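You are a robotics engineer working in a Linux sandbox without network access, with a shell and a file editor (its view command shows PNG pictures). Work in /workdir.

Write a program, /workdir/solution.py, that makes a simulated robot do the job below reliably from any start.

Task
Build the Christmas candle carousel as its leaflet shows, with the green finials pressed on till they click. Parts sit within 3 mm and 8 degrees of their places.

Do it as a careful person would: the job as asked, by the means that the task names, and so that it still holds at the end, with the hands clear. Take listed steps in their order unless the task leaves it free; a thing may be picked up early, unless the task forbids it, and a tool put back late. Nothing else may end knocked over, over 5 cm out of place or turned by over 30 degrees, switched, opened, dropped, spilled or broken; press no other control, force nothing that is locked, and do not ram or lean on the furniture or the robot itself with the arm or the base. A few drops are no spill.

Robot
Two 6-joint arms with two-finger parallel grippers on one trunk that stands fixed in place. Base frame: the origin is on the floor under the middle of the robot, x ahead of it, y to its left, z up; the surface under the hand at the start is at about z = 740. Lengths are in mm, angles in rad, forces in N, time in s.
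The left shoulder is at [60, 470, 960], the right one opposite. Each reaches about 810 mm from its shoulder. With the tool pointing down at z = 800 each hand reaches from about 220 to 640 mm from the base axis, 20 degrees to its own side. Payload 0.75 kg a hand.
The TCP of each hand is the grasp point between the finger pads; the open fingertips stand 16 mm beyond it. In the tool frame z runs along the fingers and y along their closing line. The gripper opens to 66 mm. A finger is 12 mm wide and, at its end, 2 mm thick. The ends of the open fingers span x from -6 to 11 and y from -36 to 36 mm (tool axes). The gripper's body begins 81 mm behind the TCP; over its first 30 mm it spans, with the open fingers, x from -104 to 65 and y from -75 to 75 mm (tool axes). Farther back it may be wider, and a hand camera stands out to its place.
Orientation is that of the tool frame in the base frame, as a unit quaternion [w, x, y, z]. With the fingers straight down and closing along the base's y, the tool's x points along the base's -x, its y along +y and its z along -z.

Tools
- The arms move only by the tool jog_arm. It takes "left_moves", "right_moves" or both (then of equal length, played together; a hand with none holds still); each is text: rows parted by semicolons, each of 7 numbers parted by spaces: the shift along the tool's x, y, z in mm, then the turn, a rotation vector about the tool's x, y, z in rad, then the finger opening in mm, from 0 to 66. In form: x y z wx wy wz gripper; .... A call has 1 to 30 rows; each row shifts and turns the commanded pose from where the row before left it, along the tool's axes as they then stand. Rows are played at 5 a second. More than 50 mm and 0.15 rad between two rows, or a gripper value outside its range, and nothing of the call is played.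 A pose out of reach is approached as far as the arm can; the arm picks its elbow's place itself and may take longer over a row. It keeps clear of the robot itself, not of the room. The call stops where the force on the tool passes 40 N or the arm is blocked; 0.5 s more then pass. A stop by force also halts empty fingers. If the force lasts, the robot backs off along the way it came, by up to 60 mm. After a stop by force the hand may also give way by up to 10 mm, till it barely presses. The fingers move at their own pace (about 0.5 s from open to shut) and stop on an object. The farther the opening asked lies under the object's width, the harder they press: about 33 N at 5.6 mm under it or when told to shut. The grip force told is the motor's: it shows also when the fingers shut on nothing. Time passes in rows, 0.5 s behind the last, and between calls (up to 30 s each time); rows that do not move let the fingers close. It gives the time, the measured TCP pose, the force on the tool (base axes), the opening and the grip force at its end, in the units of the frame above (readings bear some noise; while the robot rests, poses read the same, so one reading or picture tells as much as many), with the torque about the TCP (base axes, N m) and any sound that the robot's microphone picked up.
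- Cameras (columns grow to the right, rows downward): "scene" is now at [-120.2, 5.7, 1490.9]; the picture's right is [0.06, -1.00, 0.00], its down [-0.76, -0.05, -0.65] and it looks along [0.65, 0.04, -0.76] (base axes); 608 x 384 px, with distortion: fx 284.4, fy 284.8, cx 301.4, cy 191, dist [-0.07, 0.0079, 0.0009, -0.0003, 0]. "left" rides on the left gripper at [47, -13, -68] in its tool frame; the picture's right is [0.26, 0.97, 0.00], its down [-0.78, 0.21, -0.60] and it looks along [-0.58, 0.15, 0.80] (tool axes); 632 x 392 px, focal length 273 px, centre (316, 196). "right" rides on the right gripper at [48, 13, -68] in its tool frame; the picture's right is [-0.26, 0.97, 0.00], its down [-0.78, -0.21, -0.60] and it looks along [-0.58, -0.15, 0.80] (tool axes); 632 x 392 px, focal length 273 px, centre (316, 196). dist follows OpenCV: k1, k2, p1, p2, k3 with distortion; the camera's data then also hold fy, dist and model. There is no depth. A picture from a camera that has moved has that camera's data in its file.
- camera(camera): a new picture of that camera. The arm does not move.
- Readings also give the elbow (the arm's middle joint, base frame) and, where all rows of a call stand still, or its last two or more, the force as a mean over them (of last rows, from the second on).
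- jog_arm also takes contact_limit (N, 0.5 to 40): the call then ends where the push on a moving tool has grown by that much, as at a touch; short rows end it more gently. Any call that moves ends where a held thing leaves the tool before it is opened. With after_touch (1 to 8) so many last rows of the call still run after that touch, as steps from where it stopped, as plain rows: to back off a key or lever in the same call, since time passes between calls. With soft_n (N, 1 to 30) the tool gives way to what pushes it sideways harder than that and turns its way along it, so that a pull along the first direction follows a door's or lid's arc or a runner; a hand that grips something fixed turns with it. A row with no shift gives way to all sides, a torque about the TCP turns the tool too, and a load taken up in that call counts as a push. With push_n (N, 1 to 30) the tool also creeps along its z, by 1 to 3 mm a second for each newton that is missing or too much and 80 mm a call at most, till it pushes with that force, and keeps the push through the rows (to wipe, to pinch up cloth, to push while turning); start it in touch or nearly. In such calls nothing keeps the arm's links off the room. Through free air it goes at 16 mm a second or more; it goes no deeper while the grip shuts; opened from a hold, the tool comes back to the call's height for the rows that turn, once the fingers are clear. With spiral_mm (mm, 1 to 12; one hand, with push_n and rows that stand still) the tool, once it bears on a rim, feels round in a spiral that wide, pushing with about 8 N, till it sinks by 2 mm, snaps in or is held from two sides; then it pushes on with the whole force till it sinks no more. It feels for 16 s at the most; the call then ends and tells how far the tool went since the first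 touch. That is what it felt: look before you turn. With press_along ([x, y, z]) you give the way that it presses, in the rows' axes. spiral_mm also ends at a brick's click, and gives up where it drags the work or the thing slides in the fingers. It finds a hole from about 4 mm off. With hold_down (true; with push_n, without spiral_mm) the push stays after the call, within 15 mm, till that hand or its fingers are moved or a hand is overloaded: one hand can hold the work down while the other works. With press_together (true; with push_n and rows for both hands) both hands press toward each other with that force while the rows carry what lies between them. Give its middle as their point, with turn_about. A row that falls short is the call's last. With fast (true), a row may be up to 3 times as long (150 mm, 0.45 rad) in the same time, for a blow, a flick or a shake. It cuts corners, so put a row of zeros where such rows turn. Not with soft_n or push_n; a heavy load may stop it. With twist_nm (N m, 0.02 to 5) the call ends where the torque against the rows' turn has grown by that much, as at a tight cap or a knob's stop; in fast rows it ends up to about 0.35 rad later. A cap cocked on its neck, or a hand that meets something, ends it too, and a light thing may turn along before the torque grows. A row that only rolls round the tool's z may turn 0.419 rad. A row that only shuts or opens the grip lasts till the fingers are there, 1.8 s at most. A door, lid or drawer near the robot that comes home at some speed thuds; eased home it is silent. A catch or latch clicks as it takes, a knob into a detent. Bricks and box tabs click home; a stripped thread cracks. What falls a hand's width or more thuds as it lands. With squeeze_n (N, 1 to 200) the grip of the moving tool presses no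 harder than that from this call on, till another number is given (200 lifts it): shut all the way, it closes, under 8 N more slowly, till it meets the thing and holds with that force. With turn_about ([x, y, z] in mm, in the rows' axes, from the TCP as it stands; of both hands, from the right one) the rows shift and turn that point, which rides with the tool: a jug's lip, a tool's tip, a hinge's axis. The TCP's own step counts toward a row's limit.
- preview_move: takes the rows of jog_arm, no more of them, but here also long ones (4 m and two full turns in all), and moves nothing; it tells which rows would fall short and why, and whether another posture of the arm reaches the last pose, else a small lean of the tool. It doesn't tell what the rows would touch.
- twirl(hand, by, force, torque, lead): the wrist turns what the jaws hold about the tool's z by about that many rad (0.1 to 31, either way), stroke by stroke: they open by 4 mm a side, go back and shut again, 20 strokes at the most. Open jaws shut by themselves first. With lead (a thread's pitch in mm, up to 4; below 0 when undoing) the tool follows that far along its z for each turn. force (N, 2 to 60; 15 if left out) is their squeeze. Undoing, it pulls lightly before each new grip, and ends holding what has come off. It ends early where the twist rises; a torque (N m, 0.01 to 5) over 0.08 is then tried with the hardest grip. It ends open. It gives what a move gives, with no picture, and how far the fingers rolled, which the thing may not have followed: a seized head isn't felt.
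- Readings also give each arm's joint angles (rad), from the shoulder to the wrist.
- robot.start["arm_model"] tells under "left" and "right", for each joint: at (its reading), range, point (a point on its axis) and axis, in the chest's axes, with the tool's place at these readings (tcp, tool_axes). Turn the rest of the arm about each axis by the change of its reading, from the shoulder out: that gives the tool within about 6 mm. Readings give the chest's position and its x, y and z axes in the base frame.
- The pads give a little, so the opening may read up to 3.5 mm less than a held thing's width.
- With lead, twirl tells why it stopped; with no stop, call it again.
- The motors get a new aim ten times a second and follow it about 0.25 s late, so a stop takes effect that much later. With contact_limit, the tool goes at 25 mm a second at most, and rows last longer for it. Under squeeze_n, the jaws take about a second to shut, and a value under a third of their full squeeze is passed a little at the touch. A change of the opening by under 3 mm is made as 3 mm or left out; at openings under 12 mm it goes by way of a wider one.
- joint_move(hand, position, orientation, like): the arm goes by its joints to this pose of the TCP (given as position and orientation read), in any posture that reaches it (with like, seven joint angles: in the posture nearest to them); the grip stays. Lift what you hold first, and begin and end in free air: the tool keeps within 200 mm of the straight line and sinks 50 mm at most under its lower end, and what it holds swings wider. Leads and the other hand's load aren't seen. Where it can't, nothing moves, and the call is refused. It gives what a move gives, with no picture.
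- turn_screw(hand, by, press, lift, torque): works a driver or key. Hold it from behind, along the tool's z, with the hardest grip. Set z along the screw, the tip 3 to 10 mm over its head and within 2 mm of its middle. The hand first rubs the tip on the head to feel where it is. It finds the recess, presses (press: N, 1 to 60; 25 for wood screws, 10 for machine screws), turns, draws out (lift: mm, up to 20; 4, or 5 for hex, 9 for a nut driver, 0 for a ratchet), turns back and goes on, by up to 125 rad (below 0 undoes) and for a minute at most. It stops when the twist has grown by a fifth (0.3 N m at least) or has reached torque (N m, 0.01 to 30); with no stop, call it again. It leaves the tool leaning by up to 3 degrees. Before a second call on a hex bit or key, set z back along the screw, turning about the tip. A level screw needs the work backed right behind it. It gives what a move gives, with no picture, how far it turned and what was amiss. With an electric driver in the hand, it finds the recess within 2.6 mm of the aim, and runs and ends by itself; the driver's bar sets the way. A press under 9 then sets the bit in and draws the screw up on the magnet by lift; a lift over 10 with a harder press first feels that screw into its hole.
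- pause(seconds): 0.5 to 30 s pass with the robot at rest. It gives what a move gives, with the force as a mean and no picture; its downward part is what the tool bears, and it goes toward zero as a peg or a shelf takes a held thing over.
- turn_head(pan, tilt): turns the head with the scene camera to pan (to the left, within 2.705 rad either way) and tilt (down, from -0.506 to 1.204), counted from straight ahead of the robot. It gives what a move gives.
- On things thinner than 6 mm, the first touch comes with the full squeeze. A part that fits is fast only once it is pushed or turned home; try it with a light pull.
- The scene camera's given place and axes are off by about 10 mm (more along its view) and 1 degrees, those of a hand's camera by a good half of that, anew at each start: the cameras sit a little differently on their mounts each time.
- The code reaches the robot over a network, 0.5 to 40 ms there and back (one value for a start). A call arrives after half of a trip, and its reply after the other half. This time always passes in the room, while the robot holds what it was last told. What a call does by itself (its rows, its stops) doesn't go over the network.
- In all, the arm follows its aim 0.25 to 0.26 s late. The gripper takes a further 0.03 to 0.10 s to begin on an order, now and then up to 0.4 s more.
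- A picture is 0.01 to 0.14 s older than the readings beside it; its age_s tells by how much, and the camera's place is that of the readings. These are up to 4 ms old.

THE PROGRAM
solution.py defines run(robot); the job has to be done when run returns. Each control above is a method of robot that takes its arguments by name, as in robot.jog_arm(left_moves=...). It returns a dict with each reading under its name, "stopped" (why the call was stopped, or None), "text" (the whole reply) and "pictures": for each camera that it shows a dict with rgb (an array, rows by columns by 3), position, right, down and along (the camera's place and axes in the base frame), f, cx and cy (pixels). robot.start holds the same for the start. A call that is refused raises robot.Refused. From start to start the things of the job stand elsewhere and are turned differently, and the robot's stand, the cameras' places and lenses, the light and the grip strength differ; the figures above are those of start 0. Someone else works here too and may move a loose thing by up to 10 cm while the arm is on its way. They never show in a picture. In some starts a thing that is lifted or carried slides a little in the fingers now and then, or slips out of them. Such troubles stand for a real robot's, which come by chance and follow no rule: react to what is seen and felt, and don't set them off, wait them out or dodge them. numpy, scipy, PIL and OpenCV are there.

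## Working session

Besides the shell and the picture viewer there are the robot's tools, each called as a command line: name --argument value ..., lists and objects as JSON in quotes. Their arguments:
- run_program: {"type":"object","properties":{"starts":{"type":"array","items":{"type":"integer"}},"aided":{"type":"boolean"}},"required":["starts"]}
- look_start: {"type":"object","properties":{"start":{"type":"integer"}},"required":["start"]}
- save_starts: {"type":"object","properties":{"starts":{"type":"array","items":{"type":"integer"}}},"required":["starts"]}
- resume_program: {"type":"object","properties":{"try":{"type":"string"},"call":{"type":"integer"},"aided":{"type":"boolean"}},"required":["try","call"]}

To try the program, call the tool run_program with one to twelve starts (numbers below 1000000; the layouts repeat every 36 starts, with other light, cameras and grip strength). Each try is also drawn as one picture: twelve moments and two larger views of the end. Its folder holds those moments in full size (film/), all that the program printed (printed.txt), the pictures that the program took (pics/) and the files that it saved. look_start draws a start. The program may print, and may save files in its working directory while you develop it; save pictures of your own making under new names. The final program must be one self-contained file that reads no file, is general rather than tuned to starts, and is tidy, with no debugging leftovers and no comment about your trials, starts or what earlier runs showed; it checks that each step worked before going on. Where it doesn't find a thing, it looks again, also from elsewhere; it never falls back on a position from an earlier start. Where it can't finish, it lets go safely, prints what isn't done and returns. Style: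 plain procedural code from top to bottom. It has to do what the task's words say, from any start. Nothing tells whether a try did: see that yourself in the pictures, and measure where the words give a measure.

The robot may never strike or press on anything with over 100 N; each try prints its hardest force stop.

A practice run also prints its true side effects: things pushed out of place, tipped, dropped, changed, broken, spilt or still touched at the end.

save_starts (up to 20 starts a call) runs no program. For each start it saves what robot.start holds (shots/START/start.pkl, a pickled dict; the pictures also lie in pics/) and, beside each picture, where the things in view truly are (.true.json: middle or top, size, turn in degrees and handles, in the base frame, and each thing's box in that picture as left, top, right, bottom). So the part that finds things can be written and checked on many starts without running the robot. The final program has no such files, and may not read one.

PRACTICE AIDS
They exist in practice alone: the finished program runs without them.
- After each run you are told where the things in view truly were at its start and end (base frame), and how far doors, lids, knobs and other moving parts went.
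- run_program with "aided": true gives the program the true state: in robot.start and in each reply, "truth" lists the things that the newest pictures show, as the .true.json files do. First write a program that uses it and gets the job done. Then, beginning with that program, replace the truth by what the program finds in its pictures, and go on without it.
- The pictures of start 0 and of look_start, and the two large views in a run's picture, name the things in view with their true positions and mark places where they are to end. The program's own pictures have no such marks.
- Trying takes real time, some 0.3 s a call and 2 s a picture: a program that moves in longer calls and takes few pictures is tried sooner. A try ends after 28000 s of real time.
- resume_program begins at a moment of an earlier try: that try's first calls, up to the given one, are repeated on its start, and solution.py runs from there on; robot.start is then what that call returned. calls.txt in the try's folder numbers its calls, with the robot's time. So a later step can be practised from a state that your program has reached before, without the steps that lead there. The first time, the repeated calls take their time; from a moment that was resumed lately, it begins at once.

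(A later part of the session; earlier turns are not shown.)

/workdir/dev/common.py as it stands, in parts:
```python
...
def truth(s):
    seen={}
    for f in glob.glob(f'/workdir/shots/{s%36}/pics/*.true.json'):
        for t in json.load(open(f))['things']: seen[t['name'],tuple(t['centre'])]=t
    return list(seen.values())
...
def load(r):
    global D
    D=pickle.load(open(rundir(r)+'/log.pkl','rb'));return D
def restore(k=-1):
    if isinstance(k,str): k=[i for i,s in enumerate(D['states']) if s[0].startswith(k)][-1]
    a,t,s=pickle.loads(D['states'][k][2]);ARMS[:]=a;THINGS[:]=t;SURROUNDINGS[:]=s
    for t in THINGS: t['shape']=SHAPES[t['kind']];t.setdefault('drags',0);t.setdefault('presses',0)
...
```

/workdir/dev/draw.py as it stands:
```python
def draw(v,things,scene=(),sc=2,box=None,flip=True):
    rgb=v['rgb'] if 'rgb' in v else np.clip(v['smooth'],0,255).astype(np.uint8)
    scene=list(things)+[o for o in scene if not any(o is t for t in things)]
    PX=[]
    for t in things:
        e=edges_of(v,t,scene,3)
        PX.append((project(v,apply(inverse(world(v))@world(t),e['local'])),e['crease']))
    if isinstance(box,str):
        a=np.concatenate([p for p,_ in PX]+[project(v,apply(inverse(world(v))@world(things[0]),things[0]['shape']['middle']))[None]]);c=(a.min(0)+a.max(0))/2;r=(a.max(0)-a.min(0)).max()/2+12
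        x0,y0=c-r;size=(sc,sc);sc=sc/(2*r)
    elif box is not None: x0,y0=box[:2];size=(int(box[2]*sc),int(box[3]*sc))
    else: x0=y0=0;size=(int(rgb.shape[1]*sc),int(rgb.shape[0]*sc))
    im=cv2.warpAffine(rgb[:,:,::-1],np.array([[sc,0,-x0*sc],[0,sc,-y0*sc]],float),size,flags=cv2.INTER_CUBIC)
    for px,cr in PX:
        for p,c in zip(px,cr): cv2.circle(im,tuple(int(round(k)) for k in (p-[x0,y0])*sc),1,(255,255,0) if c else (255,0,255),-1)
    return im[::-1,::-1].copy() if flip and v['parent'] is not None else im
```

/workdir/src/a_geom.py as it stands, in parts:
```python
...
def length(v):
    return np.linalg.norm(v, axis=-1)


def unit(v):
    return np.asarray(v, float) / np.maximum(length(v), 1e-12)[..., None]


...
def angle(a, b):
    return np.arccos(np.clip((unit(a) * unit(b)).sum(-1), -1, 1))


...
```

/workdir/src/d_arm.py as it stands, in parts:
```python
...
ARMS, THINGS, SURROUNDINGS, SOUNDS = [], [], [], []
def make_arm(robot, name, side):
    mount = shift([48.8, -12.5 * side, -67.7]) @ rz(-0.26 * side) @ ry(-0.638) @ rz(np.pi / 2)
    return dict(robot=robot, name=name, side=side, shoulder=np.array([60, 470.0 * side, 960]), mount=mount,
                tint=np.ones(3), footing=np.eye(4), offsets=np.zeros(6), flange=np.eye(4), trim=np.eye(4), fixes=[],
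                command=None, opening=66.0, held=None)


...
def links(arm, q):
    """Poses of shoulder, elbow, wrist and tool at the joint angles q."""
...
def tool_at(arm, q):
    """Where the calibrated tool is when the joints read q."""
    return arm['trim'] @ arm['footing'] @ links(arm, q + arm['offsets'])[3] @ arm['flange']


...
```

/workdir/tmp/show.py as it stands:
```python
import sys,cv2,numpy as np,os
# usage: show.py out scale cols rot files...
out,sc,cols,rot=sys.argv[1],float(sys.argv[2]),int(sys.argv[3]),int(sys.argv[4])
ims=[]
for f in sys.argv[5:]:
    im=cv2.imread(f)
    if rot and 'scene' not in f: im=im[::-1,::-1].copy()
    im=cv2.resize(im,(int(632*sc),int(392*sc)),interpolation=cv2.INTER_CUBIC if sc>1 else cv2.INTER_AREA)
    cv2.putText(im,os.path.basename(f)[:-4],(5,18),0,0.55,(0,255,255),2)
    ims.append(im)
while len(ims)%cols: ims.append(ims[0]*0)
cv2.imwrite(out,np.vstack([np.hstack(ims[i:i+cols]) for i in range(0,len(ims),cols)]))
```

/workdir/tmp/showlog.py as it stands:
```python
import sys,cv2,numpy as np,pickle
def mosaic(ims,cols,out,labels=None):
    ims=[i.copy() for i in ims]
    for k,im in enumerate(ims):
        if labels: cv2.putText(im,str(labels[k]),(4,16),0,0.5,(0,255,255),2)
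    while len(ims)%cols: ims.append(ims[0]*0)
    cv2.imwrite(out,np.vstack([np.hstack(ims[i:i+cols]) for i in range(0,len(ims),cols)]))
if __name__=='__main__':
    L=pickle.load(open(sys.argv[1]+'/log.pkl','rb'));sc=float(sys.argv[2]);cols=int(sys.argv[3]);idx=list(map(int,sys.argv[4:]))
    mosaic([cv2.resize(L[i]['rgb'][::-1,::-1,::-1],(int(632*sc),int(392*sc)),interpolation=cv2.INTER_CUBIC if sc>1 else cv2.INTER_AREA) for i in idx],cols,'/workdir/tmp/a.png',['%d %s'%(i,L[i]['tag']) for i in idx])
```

```bash
cd /workdir && cat dev/common.py dev/show.py; cat > dev/t_refuse.py <<'EOF'
import sys,pickle,glob
import common as C
from common import np
rows=[]
for f in sorted(glob.glob('/workdir/runs/025_*/log.pkl')):
    D=pickle.load(open(f,'rb'));last=None
    arms=dict(left=C.make_arm(None,'left',1),right=C.make_arm(None,'right',-1))
    for i,(n,k,r) in enumerate(D['moves']):
        if 'like' in k and last:
            a=arms[k['hand']];m=-a['side'];M=[m,1,1,m,1,m]
            q0=np.delete(last[k['hand']+'_joint angles'],2)*M;q1=np.delete(k['like'],2)*M
            P=C.links(a,np.linspace(q0,q1,40))[3][:,:3,3];d=C.unit(P[-1]-P[0]);t=np.clip((P-P[0])@d,0,C.length(P[-1]-P[0]))
            dev=C.length(P-P[0]-t[:,None]*d).max();sink=min(P[0,2],P[-1,2])-P[:,2].min()
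            rows.append((n=='refused',dev,sink,P[0,2],P[-1,2],np.abs(q1-q0).max(),last[k['hand']+'_gripper_width'],last[k['hand']+'_grip_force'],r.get('time',0)-last['time'],int(f.split('start')[1][:3]),i+1))
        if 'left_joint angles' in r: last=r
R=np.array(rows);np.set_printoptions(precision=1,suppress=True,linewidth=200)
print(len(R),R[:,0].sum())
print(R[R[:,0]==1][::3,1:])
ok=R[R[:,0]==0]
print('ok pct',np.percentile(ok[:,1:9],[50,90,99,100],axis=0))
print('held ok',(ok[:,7]>5).sum(),'held refused',(R[R[:,0]==1][:,7]>5).sum())
EOF
cd dev && python3 t_refuse.py
```

```text
import sys,pickle,glob,os,time,json
sys.path.insert(0,'/workdir/tmp');sys.path.insert(0,'/workdir')
def dbg(*a): pass
dbg_view=dbg_draw=dbg_save=dbg
for f in sorted(glob.glob('/workdir/src/*.py')): exec(compile(open(f).read(),f,'exec'))
np.set_printoptions(precision=2,suppress=True,linewidth=200)
from showlog import mosaic
exec(open('/workdir/dev/draw.py').read())
def truth(s):
    seen={}
    for f in glob.glob(f'/workdir/shots/{s%36}/pics/*.true.json'):
        for t in json.load(open(f))['things']: seen[t['name'],tuple(t['centre'])]=t
    return list(seen.values())
def rundir(r):
    if '_' not in str(r): return sorted(glob.glob(f'/workdir/runs/*_start{r}'))[-1]
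    a,b=r.split('_');return glob.glob(f'/workdir/runs/{int(a):03d}_*start{b}')[0]
def load(r):
    global D
    D=pickle.load(open(rundir(r)+'/log.pkl','rb'));return D
def restore(k=-1):
    if isinstance(k,str): k=[i for i,s in enumerate(D['states']) if s[0].startswith(k)][-1]
    a,t,s=pickle.loads(D['states'][k][2]);ARMS[:]=a;THINGS[:]=t;SURROUNDINGS[:]=s
    for t in THINGS: t['shape']=SHAPES[t['kind']];t.setdefault('drags',0);t.setdefault('presses',0)
def getview(i,T=None):
    d=D['views'][i];rgb=cv2.imdecode(d['jpg'],1)
    if d['arm'] is None: v=make_view(rgb,d['f'],d['centre'],d['T'] if T is None else T)
    else:
        if isinstance(T,str): T=tool_at(ARMS[d['arm']=='right'],d['q'])@d['mount']
        tool=node((d['T'] if T is None else T)@inverse(d['mount']),finger_shape(d['width']))
        v=make_view(rgb,d['f'],d['centre'],d['mount'],tool);v['free']&=~covered_by(v,[tool],3)
    v['rgb']=rgb;v['id']=i;return v
# show.py run scale cols view ids...   (scale>5: crop round the first thing; suffix r = raw)
from common import *
D=load(sys.argv[1]);sc=float(sys.argv[2]);ims=[];labels=[]
for a in sys.argv[4:]:
    i=int(a.rstrip('r'));dr=[d for d in D['draws'] if any(k==i for k,_ in d['views'])]
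    if dr:
        d=dr[-1];v=getview(i,dict(d['views'])[i])
        if d['tag']=='fingers': v['free'][:]=True
        mk=lambda L:[node(T,SHAPES[k] if k else v['parent']['shape']) for k,T in L]
        th=mk(d['things']);box=None;s=sc
        if sc>5:
            c=apply(inverse(world(v))@th[0]['T'],th[0]['shape']['middle']);r=(th[0]['shape']['reach']+15)*v['f']/max(c[2],50);c=project(v,c);s=sc/(2*r);box=(c[0]-r,c[1]-r,2*r+1e-6,2*r+1e-6)
        ims.append(draw(v,[] if a[-1]=='r' else th,mk(d['scene']),s,box));labels.append(f"{i} {d['tag']}")
    else:
        v=getview(i);ims.append(draw(v,[],[],sc) if sc<5 else draw(v,[],[],sc/392,(120,0,392.001,392.001)));labels.append(str(i))
ims=[cv2.resize(m,ims[0].shape[1::-1]) for m in ims]
mosaic(ims,int(sys.argv[3]),'/workdir/tmp/a.png',labels)
3072 96.0
[[   52.9    26.    866.9   936.3     4.1    17.4    25.8  -312.2   100.    248. ]
 [   53.6    11.6   818.5   956.2     3.6    16.7    33.   -337.8   101.    280. ]
 [   75.1     5.8   839.2  1011.2     1.9    15.4    33.   -815.5   101.    691. ]
 [   59.7     0.    807.2  1183.8     3.9    17.3    33.2  -320.2   102.    254. ]
 [   63.      8.1   935.2   932.5     2.5    15.4    33.3  -777.6   102.    636. ]
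 [   64.      9.5  1047.7  1015.9     1.9    15.4    32.8  -780.2   102.    641. ]
 [   16.9     0.    788.5   852.4     0.7    15.5    32.5  -910.2   102.    742. ]
 [   90.7     9.1   985.3  1048.5     2.1    12.2    25.   -394.    103.    311. ]
 [   21.1     0.    855.8  1015.6     2.2    15.8    25.4  -732.6   103.    627. ]
 [   65.6    34.4   935.4  1025.5     3.     15.6    33.1  -429.9   104.    340. ]
 [   29.1     8.1   872.9   988.9     2.1    15.2    33.3  -839.1   104.    676. ]
 [   76.2    34.6   892.    990.3     2.6    12.4    33.5 -1210.9   104.   1006. ]
 [   41.5     0.    837.    935.8     3.9    15.1    32.1  -886.2   105.    738. ]
 [   63.7    31.6   869.9   939.8     3.6    17.     29.7  -334.    106.    277. ]
 [   22.9     0.    834.7   869.1     1.     15.3    30.4  -768.2   106.    658. ]
 [   23.6     0.    911.7   949.8     0.8    15.3    30.   -770.4   106.    663. ]
 [   79.5    62.3   954.5   932.4     3.5    12.6    29.8 -1109.8   106.    958. ]
 [    8.      0.9   864.3   931.4     1.4    12.6    30.2 -1433.5   106.   1257. ]
 [   89.2     0.    858.   1007.4     1.9    15.4    33.6  -688.6   107.    576. ]
 [   40.2     0.    935.1  1007.4     1.4    15.4    32.5  -690.9   107.    581. ]
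 [   60.6    17.    854.7   928.      1.9    16.6    31.7  -406.2   108.    317. ]
 [  115.      0.    922.   1127.4     2.8    12.2    31.2  -446.2   109.    329. ]
 [   46.9     0.    793.3  1005.6     2.7    15.7    31.   -962.2   109.    773. ]
 [   42.2     0.    848.1  1005.6     2.7    15.7    31.2  -963.2   109.    777. ]
 [   42.3     0.    976.5  1076.1     2.6    15.7    31.   -964.6   109.    781. ]
 [  121.2    76.7  1033.3  1082.3     2.7     3.8     0.   -990.5   109.    807. ]
 [   16.8     0.    857.3   863.9     1.2    17.     24.1  -269.8   110.    221. ]
 [   18.1     0.    934.    895.7     0.9    16.8    24.5  -272.3   110.    226. ]
 [   65.3    35.5   937.9  1024.5     3.     15.7    33.2  -389.    111.    325. ]
 [    0.8     0.    933.9   958.      0.8    15.5    33.3  -648.5   111.    588. ]
 [    0.8     0.    979.1  1016.7     0.8    15.5    33.   -649.4   111.    592. ]
 [   12.9     0.   1214.5  1252.7     1.3    15.5    33.1  -653.3   111.    597. ]]
ok pct [[   8.2    0.   928.6  941.7    0.9   65.6    0.1    1.8]
 [ 109.1    0.2 1124.1 1126.4    2.1   66.    31.3    3.3]
 [ 173.6   21.  1137.1 1138.7    4.    66.1   33.4    9.4]
 [ 228.5   92.5 1289.5 1301.     5.    66.1   33.8   24.7]]
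held ok 535 held refused 94
```

```bash
cd /workdir/dev && python3 - <<'EOF'
s=open('t_refuse.py').read()
s=s.replace("            rows.append((n=='refused',dev,sink,P[0,2],P[-1,2],","""            Rs=C.links(a,np.linspace(q0,q1,40))[3][:,:3,:3];up=Rs[:,2,:];tilt=np.degrees(C.angle(up,up[0]));tilt1=np.degrees(C.angle(up,up[-1]))
            rows.append((n=='refused',dev,sink,tilt[-1],tilt.max()-tilt[-1],""")
s=s.replace("print(R[R[:,0]==1][::3,1:])","""H=R[R[:,7]>5]
for lo,hi in zip([0,1,3,6,9,12,15,20,25,30,40],[1,3,6,9,12,15,20,25,30,40,180]):
    m=(H[:,4]>=lo)&(H[:,4]<hi);print(lo,hi,m.sum(),H[m,0].sum(),'slow',(H[m,8]>4.5).sum())
print(H[(H[:,0]==1)&(H[:,4]<9)][:,1:])
print('empty refused');print(R[(R[:,7]<5)&(R[:,0]==1)])
print('slow');print(R[R[:,8]>5][:,1:])
""")
open('t_refuse.py','w').write(s)
EOF
python3 t_refuse.py
```

```text
3072 96.0
0 1 585 63.0 slow 1
1 3 6 1.0 slow 0
3 6 7 1.0 slow 0
6 9 1 1.0 slow 0
9 12 1 1.0 slow 0
12 15 2 1.0 slow 0
15 20 4 3.0 slow 0
20 25 2 2.0 slow 0
25 30 2 2.0 slow 0
30 40 14 14.0 slow 0
40 180 5 5.0 slow 0
[[   68.7     3.8   105.7     0.      2.     15.8    25.5  -953.3   100.    790. ]
 [   40.2     0.     93.5     0.      4.2    15.4    33.2  -643.4   101.    561. ]
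 [   75.1     5.8   102.1     0.      1.9    15.4    33.   -815.5   101.    691. ]
 [   27.3     0.1    21.8     0.      0.9    12.3    32.6  -939.4   101.    800. ]
 [   63.      8.1    98.5     0.      2.5    15.4    33.3  -777.6   102.    636. ]
 [   40.1     0.     49.8     0.      1.2    15.4    33.3  -777.6   102.    637. ]
 [    9.3     0.     32.8     0.      0.6    15.4    33.   -779.2   102.    639. ]
 [   64.      9.5   114.9     0.      1.9    15.4    32.8  -780.2   102.    641. ]
 [   18.5     0.     56.6     0.      0.9    15.4    32.8  -780.2   102.    642. ]
 [   63.2     0.    104.      0.      1.4    15.5    32.5  -910.2   102.    741. ]
 [   16.9     0.     54.3     0.      0.7    15.5    32.5  -910.2   102.    742. ]
 [   90.7     9.1    94.9     0.      2.1    12.2    25.   -394.    103.    311. ]
 [   20.      0.     48.3     0.      1.1    12.2    25.1  -395.9   103.    313. ]
 [   21.1     0.    104.8     0.2     2.2    15.8    25.4  -732.6   103.    627. ]
 [   24.2     0.     93.3     0.      3.5    16.     24.9  -845.3   103.    711. ]
 [   24.9     0.    106.7     0.      4.2    15.2    33.3  -653.1   104.    540. ]
 [   39.1     0.    103.4     0.      3.4    15.2    32.9  -722.9   104.    589. ]
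 [   29.1     8.1    96.9     0.      2.1    15.2    33.3  -839.1   104.    676. ]
 [   64.3     8.9    27.3     7.      3.2    12.4    33.2 -1144.5   104.    953. ]
 [   57.5     0.    110.1     0.      2.     15.7    33.1  -770.5   105.    651. ]
 [   41.5     0.     94.1     0.      3.9    15.1    32.1  -886.2   105.    738. ]
 [  140.3     0.     97.9     0.      2.     15.8    32.6  -994.2   105.    819. ]
 [   28.1     0.     32.4     0.      1.     15.8    32.6  -994.2   105.    820. ]
 [   30.1    27.5   105.3     0.      1.6    16.8    30.2  -478.4   106.    375. ]
 [  154.7     0.    101.8     0.      2.     15.3    30.4  -768.2   106.    657. ]
 [   22.9     0.     49.      0.      1.     15.3    30.4  -768.2   106.    658. ]
 [    9.7     0.     32.6     0.      0.5    15.3    29.9  -769.5   106.    660. ]
 [   77.5     0.    114.      0.      1.6    15.3    30.   -770.4   106.    662. ]
 [   23.6     0.     57.7     0.      0.8    15.3    30.   -770.4   106.    663. ]
 [   74.1     0.8   103.5     0.      1.8    15.3    29.7  -881.7   106.    749. ]
 [   17.8     0.6    61.4     0.      0.9    15.3    29.7  -881.7   106.    750. ]
 [    8.      0.9     8.2     0.      1.4    12.6    30.2 -1433.5   106.   1257. ]
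 [   89.2     0.    109.2     0.      1.9    15.4    33.6  -688.6   107.    576. ]
 [   26.7     0.     53.5     0.      0.9    15.4    33.6  -688.6   107.    577. ]
 [    7.7     0.     32.1     0.      0.5    15.4    32.6  -689.9   107.    579. ]
 [   40.2     0.    109.8     0.      1.4    15.4    32.5  -690.9   107.    581. ]
 [   14.8     0.     54.4     0.      0.7    15.4    32.5  -690.9   107.    582. ]
 [   60.6    17.     88.7     0.      1.9    16.6    31.7  -406.2   108.    317. ]
 [   92.3     0.     93.9     0.      2.4    15.5    32.6  -718.2   108.    545. ]
 [   30.3     0.     58.1     0.      1.2    15.5    31.4  -720.3   108.    547. ]
 [  115.      0.    115.9     0.      2.8    12.2    31.2  -446.2   109.    329. ]
 [   29.7     0.     60.3     0.      1.4    12.2    31.6  -448.6   109.    331. ]
 [   46.3     0.     90.4     0.      1.9    15.4    31.2  -782.3   109.    632. ]
 [   46.9     0.    111.6     0.      2.7    15.7    31.   -962.2   109.    773. ]
 [   13.1     0.     60.4     0.      1.3    15.7    31.   -962.2   109.    774. ]
 [    3.6     0.     30.5     0.      0.7    15.7    31.   -962.2   109.    775. ]
 [   42.2     0.    118.1     0.      2.7    15.7    31.2  -963.2   109.    777. ]
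 [   12.3     0.     64.3     0.      1.3    15.7    31.2  -963.2   109.    778. ]
 [    3.4     0.     32.3     0.      0.7    15.7    31.2  -963.2   109.    779. ]
 [   42.3     0.    111.6     0.      2.6    15.7    31.   -964.6   109.    781. ]
 [   11.9     0.     61.7     0.      1.3    15.7    31.   -964.6   109.    782. ]
 [   10.5     0.     80.8     0.      1.3    15.7    31.3  -967.1   109.    785. ]
 [   16.8     0.     30.      0.      1.2    17.     24.1  -269.8   110.    221. ]
 [    3.2     0.     12.3     0.      0.6    16.8    23.7  -271.3   110.    223. ]
 [   83.3    38.3    21.5     4.9     1.8    16.8    24.5  -272.3   110.    225. ]
 [   18.1     0.     20.6     0.      0.9    16.8    24.5  -272.3   110.    226. ]
 [   33.3     0.     97.6     1.      3.3    15.5    33.3  -648.5   111.    586. ]
 [    5.1     0.     71.4     0.      1.6    15.5    33.3  -648.5   111.    587. ]
 [    0.8     0.     38.5     0.      0.8    15.5    33.3  -648.5   111.    588. ]
 [   33.7     0.    108.9     0.3     3.3    15.5    33.   -649.4   111.    590. ]
 [    5.2     0.     75.      0.      1.6    15.5    33.   -649.4   111.    591. ]
 [    0.8     0.     39.9     0.      0.8    15.5    33.   -649.4   111.    592. ]
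 [   39.3     0.     86.4     0.      2.5    15.5    32.8  -651.6   111.    595. ]
 [   12.9     0.     41.3     0.      1.3    15.5    33.1  -653.3   111.    597. ]
 [  108.6     0.    113.6     0.      4.1    15.5    33.2  -654.7   111.    599. ]
 [   33.7     0.     58.4     0.      2.1    15.5    33.2  -654.7   111.    600. ]]
empty refused
[[   1.   121.2   76.7   11.7   30.5    2.7    3.8    0.  -990.5  109.   807. ]
 [   1.    65.1   24.6   98.7    0.     1.8   17.3    0.5 -462.7  110.   361. ]]
slow
[[  83.3    0.     6.6    0.     1.1   66.     0.     5.8  100.     6. ]
 [ 121.4    0.    54.     5.4    2.1    3.1    0.1    8.2  100.   677. ]
 [ 103.6    0.     6.7    0.     1.4   66.     0.     8.2  101.     6. ]
 [  77.8    0.    11.1    0.     1.2   65.6    0.     9.8  101.   299. ]
 [  99.4    0.    52.5    0.1    1.8    3.5    0.1    7.5  101.   596. ]
 [  85.8    0.    51.9    2.6    1.9    4.4    0.1    6.9  101.   637. ]
 [ 108.     0.     6.7    0.     1.3   65.9    0.1    7.5  102.     6. ]
 [  37.9    0.    25.2    0.     0.9   65.9    0.    15.1  102.   120. ]
 [   7.6    0.     3.     0.     0.6   65.9    0.1    5.1  102.   124. ]
 [  75.7    0.    54.2    1.7    1.9    3.4    0.     8.4  102.   619. ]
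 [   5.9    0.    19.5    0.3    1.5   65.6    0.     6.7  102.   944. ]
 [   7.9    0.    60.8    0.     3.9   65.6    0.1   10.5  102.   951. ]
 [   2.7    0.     9.7    0.     0.2   65.6    0.    14.6  102.   957. ]
 [ 127.5    0.    11.7    0.     1.5   65.6    0.1    5.9  102.   962. ]
 [ 120.9    0.    10.7    0.     1.6   65.6    0.2    7.1  102.  1020. ]
 [ 120.1    0.    10.7    0.     1.6   65.6    0.1    6.2  102.  1037. ]
 [ 119.1    0.    10.7    0.     1.6   65.6    0.1    6.1  102.  1054. ]
 [ 123.5    0.    10.6    0.     1.6   65.6    0.     6.   102.  1071. ]
 [  95.1    0.     6.5    0.     1.3   65.9    0.     7.7  103.     6. ]
 [  24.4    0.    11.2    0.     0.7   65.9    0.    17.3  103.   117. ]
 [ 107.7    0.    21.     0.     1.2   65.9    0.1   11.2  103.   293. ]
 [ 127.9    0.     6.7    0.     1.4   40.9    0.1    8.   103.   610. ]
 [  89.6    0.    55.1    0.6    1.8    4.     0.1    7.3  103.   658. ]
 [  83.6    0.    54.6    4.4    2.     3.6    0.1    8.   103.   697. ]
 [   1.5    0.     8.7    0.     0.2   65.9    0.1    8.5  103.   809. ]
 [  91.4    0.     6.7    0.     1.2   66.     0.1    7.2  104.     6. ]
 [ 103.5    0.    18.2    0.     1.2   65.6    0.1   12.1  104.   264. ]
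 [ 101.8    0.    10.7    0.     1.3   66.     0.1    7.1  104.  1045. ]
 [ 107.3    0.    12.1    4.1    1.9   66.     0.1   22.1  104.  1061. ]
 [ 126.5    0.    20.2    0.     1.4   65.6    0.     9.2  104.  1069. ]
 [ 135.3    0.     9.8    0.     1.7   65.6    0.1    8.4  104.  1096. ]
 [  90.1    0.     6.4    0.     1.3   66.1    0.1    8.   105.     6. ]
 [  43.3    0.    18.     0.     0.8   66.1    0.    16.2  105.   126. ]
 [ 119.6    0.    21.4    0.     1.2   65.9    0.1   18.   105.   296. ]
 [ 138.7    0.    19.5    0.     1.5   41.     0.     7.5  105.   640. ]
 [ 117.5    0.    52.6    0.     1.7    4.     0.2    8.3  105.   686. ]
 [ 102.9    0.     6.5    0.     1.4   65.9    0.     8.5  106.     6. ]
 [  80.     0.    10.2    0.     1.1   65.7    0.    18.6  106.   296. ]
 [ 119.6    0.    20.     0.     1.3   65.7    0.    14.   106.   326. ]
 [ 180.2    0.    29.4    0.     1.8   65.7    0.    10.9  106.   358. ]
 [ 123.8    0.    12.5    0.     1.4   40.7    0.1    7.7  106.   642. ]
 [  95.5    0.    55.9    0.     1.8    4.     0.1    6.9  106.   692. ]
 [  84.5    0.    55.9    2.9    1.9    3.1    0.1    7.8  106.   733. ]
 [  79.4    0.     7.     0.     1.1   66.1    0.2    6.8  107.     6. ]
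 [ 120.7    0.    21.6    0.     1.2   65.8    0.1   13.1  107.   277. ]
 [ 165.3    0.    48.7    3.2    1.9    4.2    0.1    8.4  107.   658. ]
 [   1.1    0.     8.3    0.     0.2   66.1    0.    10.1  107.   749. ]
 [  68.5    0.     6.6    0.     1.    65.9    0.1    7.3  108.     6. ]
 [  61.7    0.    22.     0.     1.2   65.9    0.1   24.7  108.   122. ]
 [  35.7    0.    24.8    0.1    2.1   65.9    0.     5.2  108.   125. ]
 [ 142.7    0.    11.     0.     1.4   65.5    0.1   11.7  108.   275. ]
 [   3.     0.    16.9    0.     0.9   65.7    0.    24.5  108.   507. ]
 [  12.2    0.    22.7    0.     1.1   65.7    0.     8.5  108.   510. ]
 [  10.1    0.4   18.1    0.     0.4   65.7    0.    10.3  108.   513. ]
 [   5.9    0.    21.8    0.     0.4   65.7    0.     8.   108.   516. ]
 [  16.2    0.    18.7    0.     1.3   65.7    0.1    9.   108.   519. ]
 [   9.8    0.    26.8    0.     1.5   65.7    0.     9.3  108.   522. ]
 [  16.8    0.    18.6    0.     0.8   65.7    0.1    5.4  108.   528. ]
 [  63.4    0.     6.9    0.     1.    65.9    0.     5.5  109.     6. ]
 [  18.     0.    60.6    0.3    4.5   65.9    0.1    5.1  109.    60. ]
 [  33.     0.     1.9    0.     0.9   65.9    0.    19.3  109.   126. ]
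 [   8.6    0.    17.7    0.     0.4   65.9    0.1   12.8  109.   277. ]
 [   9.8    0.    18.1    0.     0.4   65.9    0.    10.1  109.   313. ]
 [ 156.8    0.    12.4    0.     1.6   41.3    0.1    9.1  109.   619. ]
 [ 191.8    0.    40.2    4.7    2.     4.2    0.1    8.5  109.   714. ]
 [  97.7    0.     6.5    0.     1.4   66.     0.2    7.8  110.     6. ]
 [ 104.2    0.    22.1    0.6    1.6   65.6    0.1   11.7  110.   246. ]
 [  81.2    0.    31.1    0.     1.5   65.6    0.    23.3  110.   279. ]
 [  96.8    0.    22.     0.     1.3   65.6    0.1   10.7  110.   316. ]
 [ 109.1    0.    57.4    0.     1.7    4.4    0.     7.9  110.   643. ]
 [  70.5    0.    55.9    2.7    1.9    3.1    0.     9.8  110.   812. ]
 [  90.     0.     8.9    0.     1.4   65.8    0.    10.2  110.   829. ]
 [  90.2    0.     8.9    0.     1.4   65.8    0.    10.6  110.   846. ]
 [  89.9    0.     8.8    0.     1.4   65.8    0.1    9.9  110.   863. ]
 [  89.5    0.     8.8    0.     1.4   65.8    0.1   10.   110.   880. ]
 [  90.7    0.     6.5    0.     1.3   65.9    0.     6.4  111.     6. ]]
ok pct [[  8.2   0.   13.5   0.    0.9  65.6   0.1   1.8]
 [109.1   0.2  48.9   0.3   2.1  66.   31.3   3.3]
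 [173.6  21.   94.6  26.8   4.   66.1  33.4   9.4]
 [228.5  92.5 160.9  64.9   5.   66.1  33.8  24.7]]
held ok 535 held refused 94
```

```bash
cd /workdir && ./lg 25_103 "c7[6-9][0-9] " | head -32 | cut -c1-230; echo; ./lg 25_107 "c74[0-9] " | head -14 | cut -c1-330
```

```text
[c761 v228] track finial [(0.71), (0.7)] [295.96 244.34 745.84] by [1.76 -1.71 -0.44]
[c761 v228] examine finial [295.94 244.37 745.89] 96.43 0.71 moved [0.62 -1.78 -0.36]
[c761 v228] plan finial total [2.8] direct [2.8] pick [1.48] seat [0.24 0.45]
[c761 v228] hold finial left at [296. 254. 747.] lean 96 grasp 42 alpha 53 bent 1 open 32.60 cost 1.67
[c761 v228] hold finial left at [379. 39. 880.] lean 0 grasp 42 alpha 52 bent 1 open 32.60 cost 1.13
[c766 v229] approach finial 0.84 [-0.14 -0.5 -0.32 -0.01 -0.01 0.]
[c770 v230] approach finial 0.83 [-0.13 -0.59 -0.29 -0.01 -0.01 -0.]
[c773 v230] gripped 15.30 16.60 [8.82 0.3 16.85]
[c780 v232] measure finial 1 0.84 base 0.92 shift [-1.17 -0.55 -0.65 -0.01 0.03 -0.] off [-1.58 1.14 26.73 -0.01 0.03 0.] F [-5.4 19.4 1.]
[c783 v234] measure finial 0 0.79 base 0.95 shift [0.59 0.16 0.11 0.01 -0.02 -0.] off [1.37 0.14 15.71 0.01 -0.01 -0.] F [-4.5 15.8 1.6]
[c786 v236] measure finial 0 0.87 base 0.91 shift [-0.04 0.14 -0.06 0.01 0. 0.] off [0.55 -0.25 4.1 0. -0. -0.] F [1.1 -4.5 5.2]
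[c787 v236] down [0.5 -0.92 1.89] [2.6 -6.9 6.4]
[c791 v238] measure finial 1 0.87 base 0.89 shift [-0.16 -0.02 1.76 -0.01 -0.01 0.] off [-0.16 -0.02 1.76 -0.01 -0.01 0.] F [0.4 2.6 -7.3]
[c791 v238] RESULT finial True 0.84 [-0.16 -0.02 1.76 -0.01 -0.01 0.]
[c791 v238] hold knob left at [380. 39. 879.] lean 0 grasp 0 alpha 74 bent 1 open 16.00 cost 0.33
[c791 v238] hold knob left at [380. 39. 879.] lean 0 grasp 0 alpha 74 bent 1 open 16.00 cost 0.33
[c796 v238] press 0 [0.16 -0.59 1.65] [1.5 -5.6 4.6] [0.01 -1.21 -3.02]
[c797 v238] press 3 [0.09 -0.27 1.27] [2.7 -9.4 7.2] [0.11 -2.81 -3.64]
[c798 v238] press 6 [0.53 -0.08 0.98] [1.9 -5.8 11.] [-0.02 -4.68 -6.7]
[c799 v238] HEARD snap
[c799 v238] press 9 [0.71 0.08 0.72] [3.7 -16.2 16.1] [2.8 -9.93 -5.74]
[c800 v238] SAVE s15
[c808 v240] track candle [(0.38), (0.37)] [478.46 281.26 781.15] by [0. 0. 0.]
[c808 v240] examine candle [478.92 281.63 790.07] 1.35 0.25 moved [0.46 0.37 8.92]
[c808 v240] spot candle [195. 637. 752.] 81.00 0.64
[c810 v240] JM STOPPED stopped (left hand): the force on the tool passed its limit at 42 N (the readings are from after the stop); the commanded pose is now the measured one [-0.18 0.01 -0.0
[c811 v240] TROUBLE the right hand has no view of the place
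[c811 v240] SAVE s16
[c819 v242] track base [(0.83), (0.83)] [447.47 10.01 757.04] by [-0.22 -0.76 0.27]
[c819 v242] inspect pillar 0.59
[c819 v242] inspect pillar 0.72
[c819 v242] inspect pillar 0.62

[c740 v212] SAVE s14
[c748 v214] track candle [(0.42), (0.42)] [459.04 328.52 782.51] by [0. 0. 0.]
[c748 v214] examine candle [459.11 326.58 790.15] 2.94 0.29 moved [0.08 -1.95 7.64]
[c748 v214] spot candle [398. 687. 746.] 94.00 0.64
[c754 v215] JM STOPPED stopped (left hand): the force on the tool passed its limit at 58 N (the readings are from after the stop); the commanded pose is now the measured one [-0.05 0.09 -0.2
[c755 v215] TROUBLE the right hand has no view of the place
[c755 v215] SAVE s15
[c763 v217] track base [(0.82), (0.83)] [451.19 57.8 757.19] by [-0.1 0.28 0.18]
[c763 v217] inspect pillar 0.58
[c763 v217] inspect pillar 0.71
[c763 v217] inspect pillar 0.62
[c763 v217] inspect pillar 0.80
[c763 v217] inspect platform 0.60
[c763 v217] inspect singer 0.69
```

```bash
cd /workdir && cat dev/t_joints.py | head -20; ls runs/025_start103 runs/025_start103/film; cat > dev/t_calls.py <<'EOF'
# t_calls.py RUN from to : calls with joints and tool
from common import *
D=load(sys.argv[1]);restore('found')
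for i in range(int(sys.argv[2]),int(sys.argv[3])+1):
    n,k,r=D['moves'][i-1];h=k.get('hand') or k.get('camera') or ('left' if 'left_moves' in k else 'right')
    if 'left_position' not in r or n=='camera': print(i,n,h);continue
    a=ARMS[h=='right'];m=-a['side'];q=np.delete(r[h+'_joint angles'],2)*[m,1,1,m,1,m];T=tool_at(a,q)
    print(i,n[:5],h[0],'q',q,'p',T[:3,3].round(),'z',T[:3,2],'w',r[h+'_gripper_width'],'F',np.round(r[h+'_contact_force']),('-> %s'%(np.delete(k['like'],2)*[m,1,1,m,1,m]) if r['stopped'] and 'like' in k else ''),(r['stopped'] or '')[:40],r.get('heard') or '')
EOF
cd dev; python3 t_calls.py 25_103 804 812
```

```text
# t_joints.py RUN arm from to : command and reading steps per call
from common import *
D=load(sys.argv[1]);restore();arm=ARMS[sys.argv[2]=='right'];c0=D['calls']-len(D['moves'])
def series(D,arm):
    T=None;c0=D['calls']-len(D['moves'])
    raw=dict(arm,offsets=np.zeros(6),flange=np.eye(4),footing=np.eye(4),trim=np.eye(4))
    for i,(n,k,r) in enumerate(D['moves'],c0+1):
        if n=='joint_move' and k['hand']==arm['name']:
            T=shift(k['position']);T[:3,:3]=Rotation.from_quat(np.roll(k['orientation'],-1)).as_matrix();rows=0
        elif n=='jog_arm' and arm['name']+'_moves' in k and T is not None:
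            rows=[np.array(x.split(),float) for x in k[arm['name']+'_moves'].split(';')]
            for x in rows: T=T@twist(x[:6])
            rows=len(rows)
        else: continue
        hear(r);yield i,rows,joints_for(raw,T,np.sign(arm['q'][4])),arm['q'],r
pc=pq=0
np.set_printoptions(precision=1,formatter=dict(float=lambda x:'%5.1f'%x))
for i,rows,c,q,r in series(D,arm):
    if int(sys.argv[3])<=i<=int(sys.argv[4]):
        sag,fr=play_of(arm,q)
runs/025_start103:
calls.txt
film
film.png
log.pkl
log.txt
pics
printed.txt
solution.py

runs/025_start103/film:
00_0s.png
01_35s.png
02_72s.png
03_123s.png
04_183s.png
05_258s.png
06_354s.png
07_493s.png
08_645s.png
09_798s.png
10_933s.png
11_1068s.png
804 jog_a l q [-0.43  0.52  1.56  0.01  1.05 -1.68] p [478. 278. 843.] z [-0.   -0.01 -1.  ] w 65.9 F [-7.  4.  3.]   
805 camera left
806 joint l q [-0.53  0.33  1.93  0.32  0.6  -0.71] p [456. 280. 841.] z [ 0.33 -0.   -0.95] w 65.9 F [13. -9. -3.]   
807 jog_a l q [-0.53  0.33  1.93  0.32  0.6  -0.71] p [455. 280. 840.] z [ 0.33 -0.   -0.95] w 65.9 F [11. -6. -6.]   
808 camera left
809 joint l q [-0.53  0.18  1.96  0.32  0.6  -0.7 ] p [457. 279. 896.] z [ 0.42 -0.06 -0.91] w 65.9 F [12. -8. -3.]   
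810 joint l q [ 0.85 -0.12  2.47 -0.16  0.76 -0.59] p [240. 635. 854.] z [ 0.13 -0.06 -0.99] w 65.3 F [-11. -15.   3.] -> [ 1.03 -0.14  2.51 -0.15  0.76 -0.62] stopped (left hand): the force on the to 
811 joint l q [ 0.01 -0.75  2.01 -0.01  1.6   0.  ] p [ 237.  468. 1115.] z [ 0.27 -0.04 -0.96] w 65.9 F [ 3.  2. -8.]   
812 joint l q [-0.96  0.51  1.17  0.1   1.21 -0.41] p [387.  37. 964.] z [ 0.2  -0.16 -0.97] w 65.9 F [-11.  17.  -4.]   
```

```bash
cd /workdir/dev; python3 show.py 25_103 1 2 239 240 && cp ../tmp/a.png ../tmp/b.png; python3 show.py 25_107 1 2 213 214; python3 -c "
import cv2,numpy as np
cv2.imwrite('../tmp/a.png',np.vstack([cv2.imread('../tmp/b.png'),cv2.imread('../tmp/a.png')]))"; python3 t_calls.py 25_107 752 754; cd ..; for s in 100 101 102 103 104 105 106 107 108 109 110 111; do ./lg 25_$s | grep "stock" | awk '{printf "%s ", $NF}'; echo; done
```

```text
752 jog_a l q [ 0.56  0.36  1.86 -0.05  0.92 -0.97] p [406. 674. 836.] z [ 0.02 -0.01 -1.  ] w 65.8 F [-18. -21.  21.]   
753 camera left
754 joint l q [ 0.55  0.26  2.04 -0.07  0.68 -0.56] p [401. 664. 837.] z [ 0.17  0.06 -0.98] w 65.1 F [  2. -13.  22.] -> [ 0.59  0.17  2.27 -0.07  0.35  0.14] stopped (left hand): the force on the to 
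0.87 0.90 0.91 0.79 0.58 0.56 0.61 0.68 
0.80 0.78 0.85 0.82 0.50 0.59 0.58 0.58 
0.83 0.87 0.88 0.81 0.63 0.64 0.56 0.66 
0.80 0.68 0.85 0.75 0.52 0.56 0.41 0.54 
0.85 0.88 0.84 0.83 0.53 0.58 0.60 0.60 
0.84 0.88 0.87 0.86 0.56 0.58 0.50 0.55 
0.79 0.81 0.87 0.80 0.62 0.57 0.51 0.64 
0.79 0.79 0.88 0.82 0.63 0.56 0.45 0.68 
0.75 0.75 0.85 0.89 0.55 0.53 0.46 0.58 
0.72 0.80 0.86 0.84 0.48 0.53 0.30 0.42 
0.85 0.77 0.86 0.87 0.54 0.53 0.40 0.64 
0.83 0.76 0.84 0.86 0.50 0.58 0.50 0.63 
```

View /workdir/tmp/a.png

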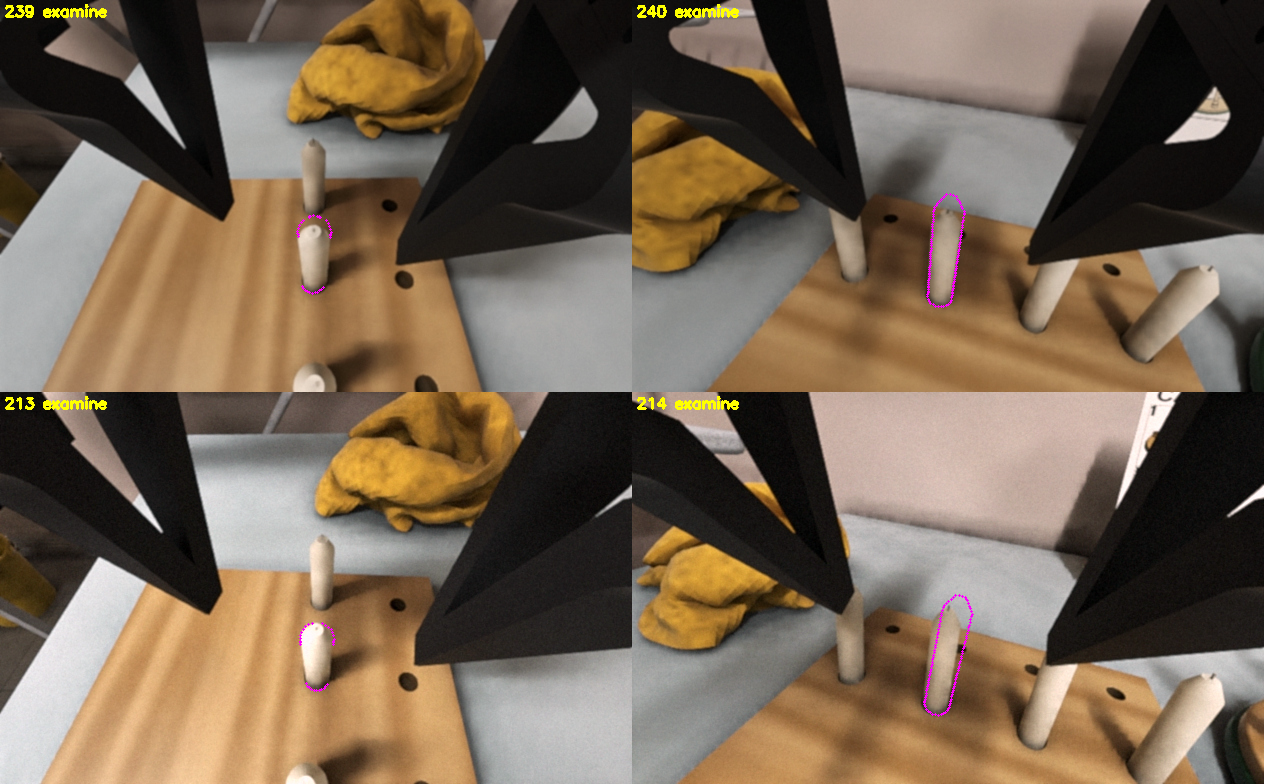

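```bash
cd /workdir/dev; cat draw.py; python3 -c "
from common import *
for t in truth(0):
    if 'candle' in t['name'] or 'finial' in t['name'] or 'rotor' in t['name']: print(t)
" | cut -c1-250 | head -8; sed -n 1,30p g_small3.py
```

```text
def draw(v,things,scene=(),sc=2,box=None,flip=True):
    rgb=v['rgb'] if 'rgb' in v else np.clip(v['smooth'],0,255).astype(np.uint8)
    scene=list(things)+[o for o in scene if not any(o is t for t in things)]
    PX=[]
    for t in things:
        e=edges_of(v,t,scene,3)
        PX.append((project(v,apply(inverse(world(v))@world(t),e['local'])),e['crease']))
    if isinstance(box,str):
        a=np.concatenate([p for p,_ in PX]+[project(v,apply(inverse(world(v))@world(things[0]),things[0]['shape']['middle']))[None]]);c=(a.min(0)+a.max(0))/2;r=(a.max(0)-a.min(0)).max()/2+12
        x0,y0=c-r;size=(sc,sc);sc=sc/(2*r)
    elif box is not None: x0,y0=box[:2];size=(int(box[2]*sc),int(box[3]*sc))
    else: x0=y0=0;size=(int(rgb.shape[1]*sc),int(rgb.shape[0]*sc))
    im=cv2.warpAffine(rgb[:,:,::-1],np.array([[sc,0,-x0*sc],[0,sc,-y0*sc]],float),size,flags=cv2.INTER_CUBIC)
    for px,cr in PX:
        for p,c in zip(px,cr): cv2.circle(im,tuple(int(round(k)) for k in (p-[x0,y0])*sc),1,(255,255,0) if c else (255,0,255),-1)
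    return im[::-1,::-1].copy() if flip and v['parent'] is not None else im
{'name': 'carousel candle', 'centre': [500.0, 432.0, 782.0], 'size': [14.0, 14.0, 73.0], 'yaw': -87.0, 'tilt': 0, 'foot_top_z': [746.0, 819.0], 'box': [283, 202, 294, 232]}
{'name': 'carousel candle', 'centre': [503.0, 378.0, 782.0], 'size': [14.0, 14.0, 73.0], 'yaw': -87.0, 'tilt': 0, 'foot_top_z': [746.0, 819.0], 'box': [245, 198, 260, 228]}
{'name': 'carousel candle', 'centre': [506.0, 324.0, 782.0], 'size': [14.0, 14.0, 73.0], 'yaw': -87.0, 'tilt': 0, 'foot_top_z': [746.0, 819.0], 'box': [206, 194, 227, 224]}
{'name': 'carousel candle', 'centre': [510.0, 270.0, 782.0], 'size': [14.0, 14.0, 73.0], 'yaw': -87.0, 'tilt': 0, 'foot_top_z': [746.0, 819.0], 'box': [166, 190, 191, 220]}
{'name': 'wooden rotor', 'centre': [471.0, -308.0, 777.0], 'size': [148.0, 148.0, 37.0], 'yaw': -90.0, 'tilt': 1, 'foot_top_z': [756.0, 798.0]}
{'name': 'green finial', 'centre': [316.0, 496.0, 748.0], 'size': [17.0, 17.0, 24.0], 'yaw': 109.0, 'tilt': 99, 'foot_top_z': [736.0, 760.0], 'box': [350, 87, 367, 109]}
{'name': 'green finial', 'centre': [380.0, 248.0, 766.0], 'size': [17.0, 17.0, 24.0], 'yaw': 85.0, 'tilt': 99, 'foot_top_z': [756.0, 777.0], 'box': [148, 102, 170, 109]}
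from common import *
import common
def jac(arm,q):
    shoulder, elbow, wrist, tool = (T[:3] for T in links(arm, q))
    places = np.array([shoulder[:, 3]] * 2 + [elbow[:, 3]] + [wrist[:, 3]] * 3)
    axes = np.array([(0, 0, 1), shoulder[:, 1], elbow[:, 1], elbow[:, 2], wrist[:, 1], tool[:, 2]])
    return np.r_[np.cross(axes,tool[:,3]-places).T/1000,axes.T]
data=[]
for r in ('12_0','12_3'):
    D=load(r);restore();arm=ARMS[0];S=D['small'];c,q,t=(np.array(x) for x in zip(*S));sag,fr=D['play']
    mv=[a for a in D['moves'] if a[0]=='jog_arm'][-130:]
    F=np.array([a[2]['left_contact_force']+a[2]['left_wrist_torque'] if isinstance(a[2]['left_contact_force'],list) else np.r_[a[2]['left_contact_force'],a[2]['left_wrist_torque']] for a in mv])
    J=jac(arm,q[0]);tau=F@J
    print('tau std',tau.std(0),'slope',[ (round(np.polyfit((c-q)[:,j],tau[:,j],1)[0]),round(np.corrcoef((c-q)[:,j],tau[:,j])[0,1],2)) for j in range(6)])
    q=q+(np.array([a[2]['left_position'] for a in mv])-links(arm,q)[3][:,:3,3])@np.linalg.pinv(J[:3]).T/1000
    data.append((c,q,J,sag,fr))
def sim(lam,w,tp,tr,seed,first):
    out=[]
    for c,q,J,sag,fr in data:
        W=np.diag([1,1,1,w,w,w]);A=W@J;K=A.T@np.linalg.inv(A@A.T+lam**2*np.eye(6))@A
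        u=c[0].copy();U=[u]
        for k in range(1,len(c)):
            if seed: u=q[k-1]
            for it in range(30):
                e=J@(c[k]-u)
                if it>=first and length(e[:3])<tp and length(e[3:])<tr: break
                u=u+K@(c[k]-u)
            U.append(u)
        U=np.array(U);f=np.outer(np.linspace(0,1.6,17),fr);f[:,1]=fr[1]*np.linspace(.8,1.2,17);m=[np.tile(q[0],(17,1))]
        for k in range(1,len(c)): m.append(np.clip(m[-1],U[k]-sag-f,U[k]-sag+f))
```

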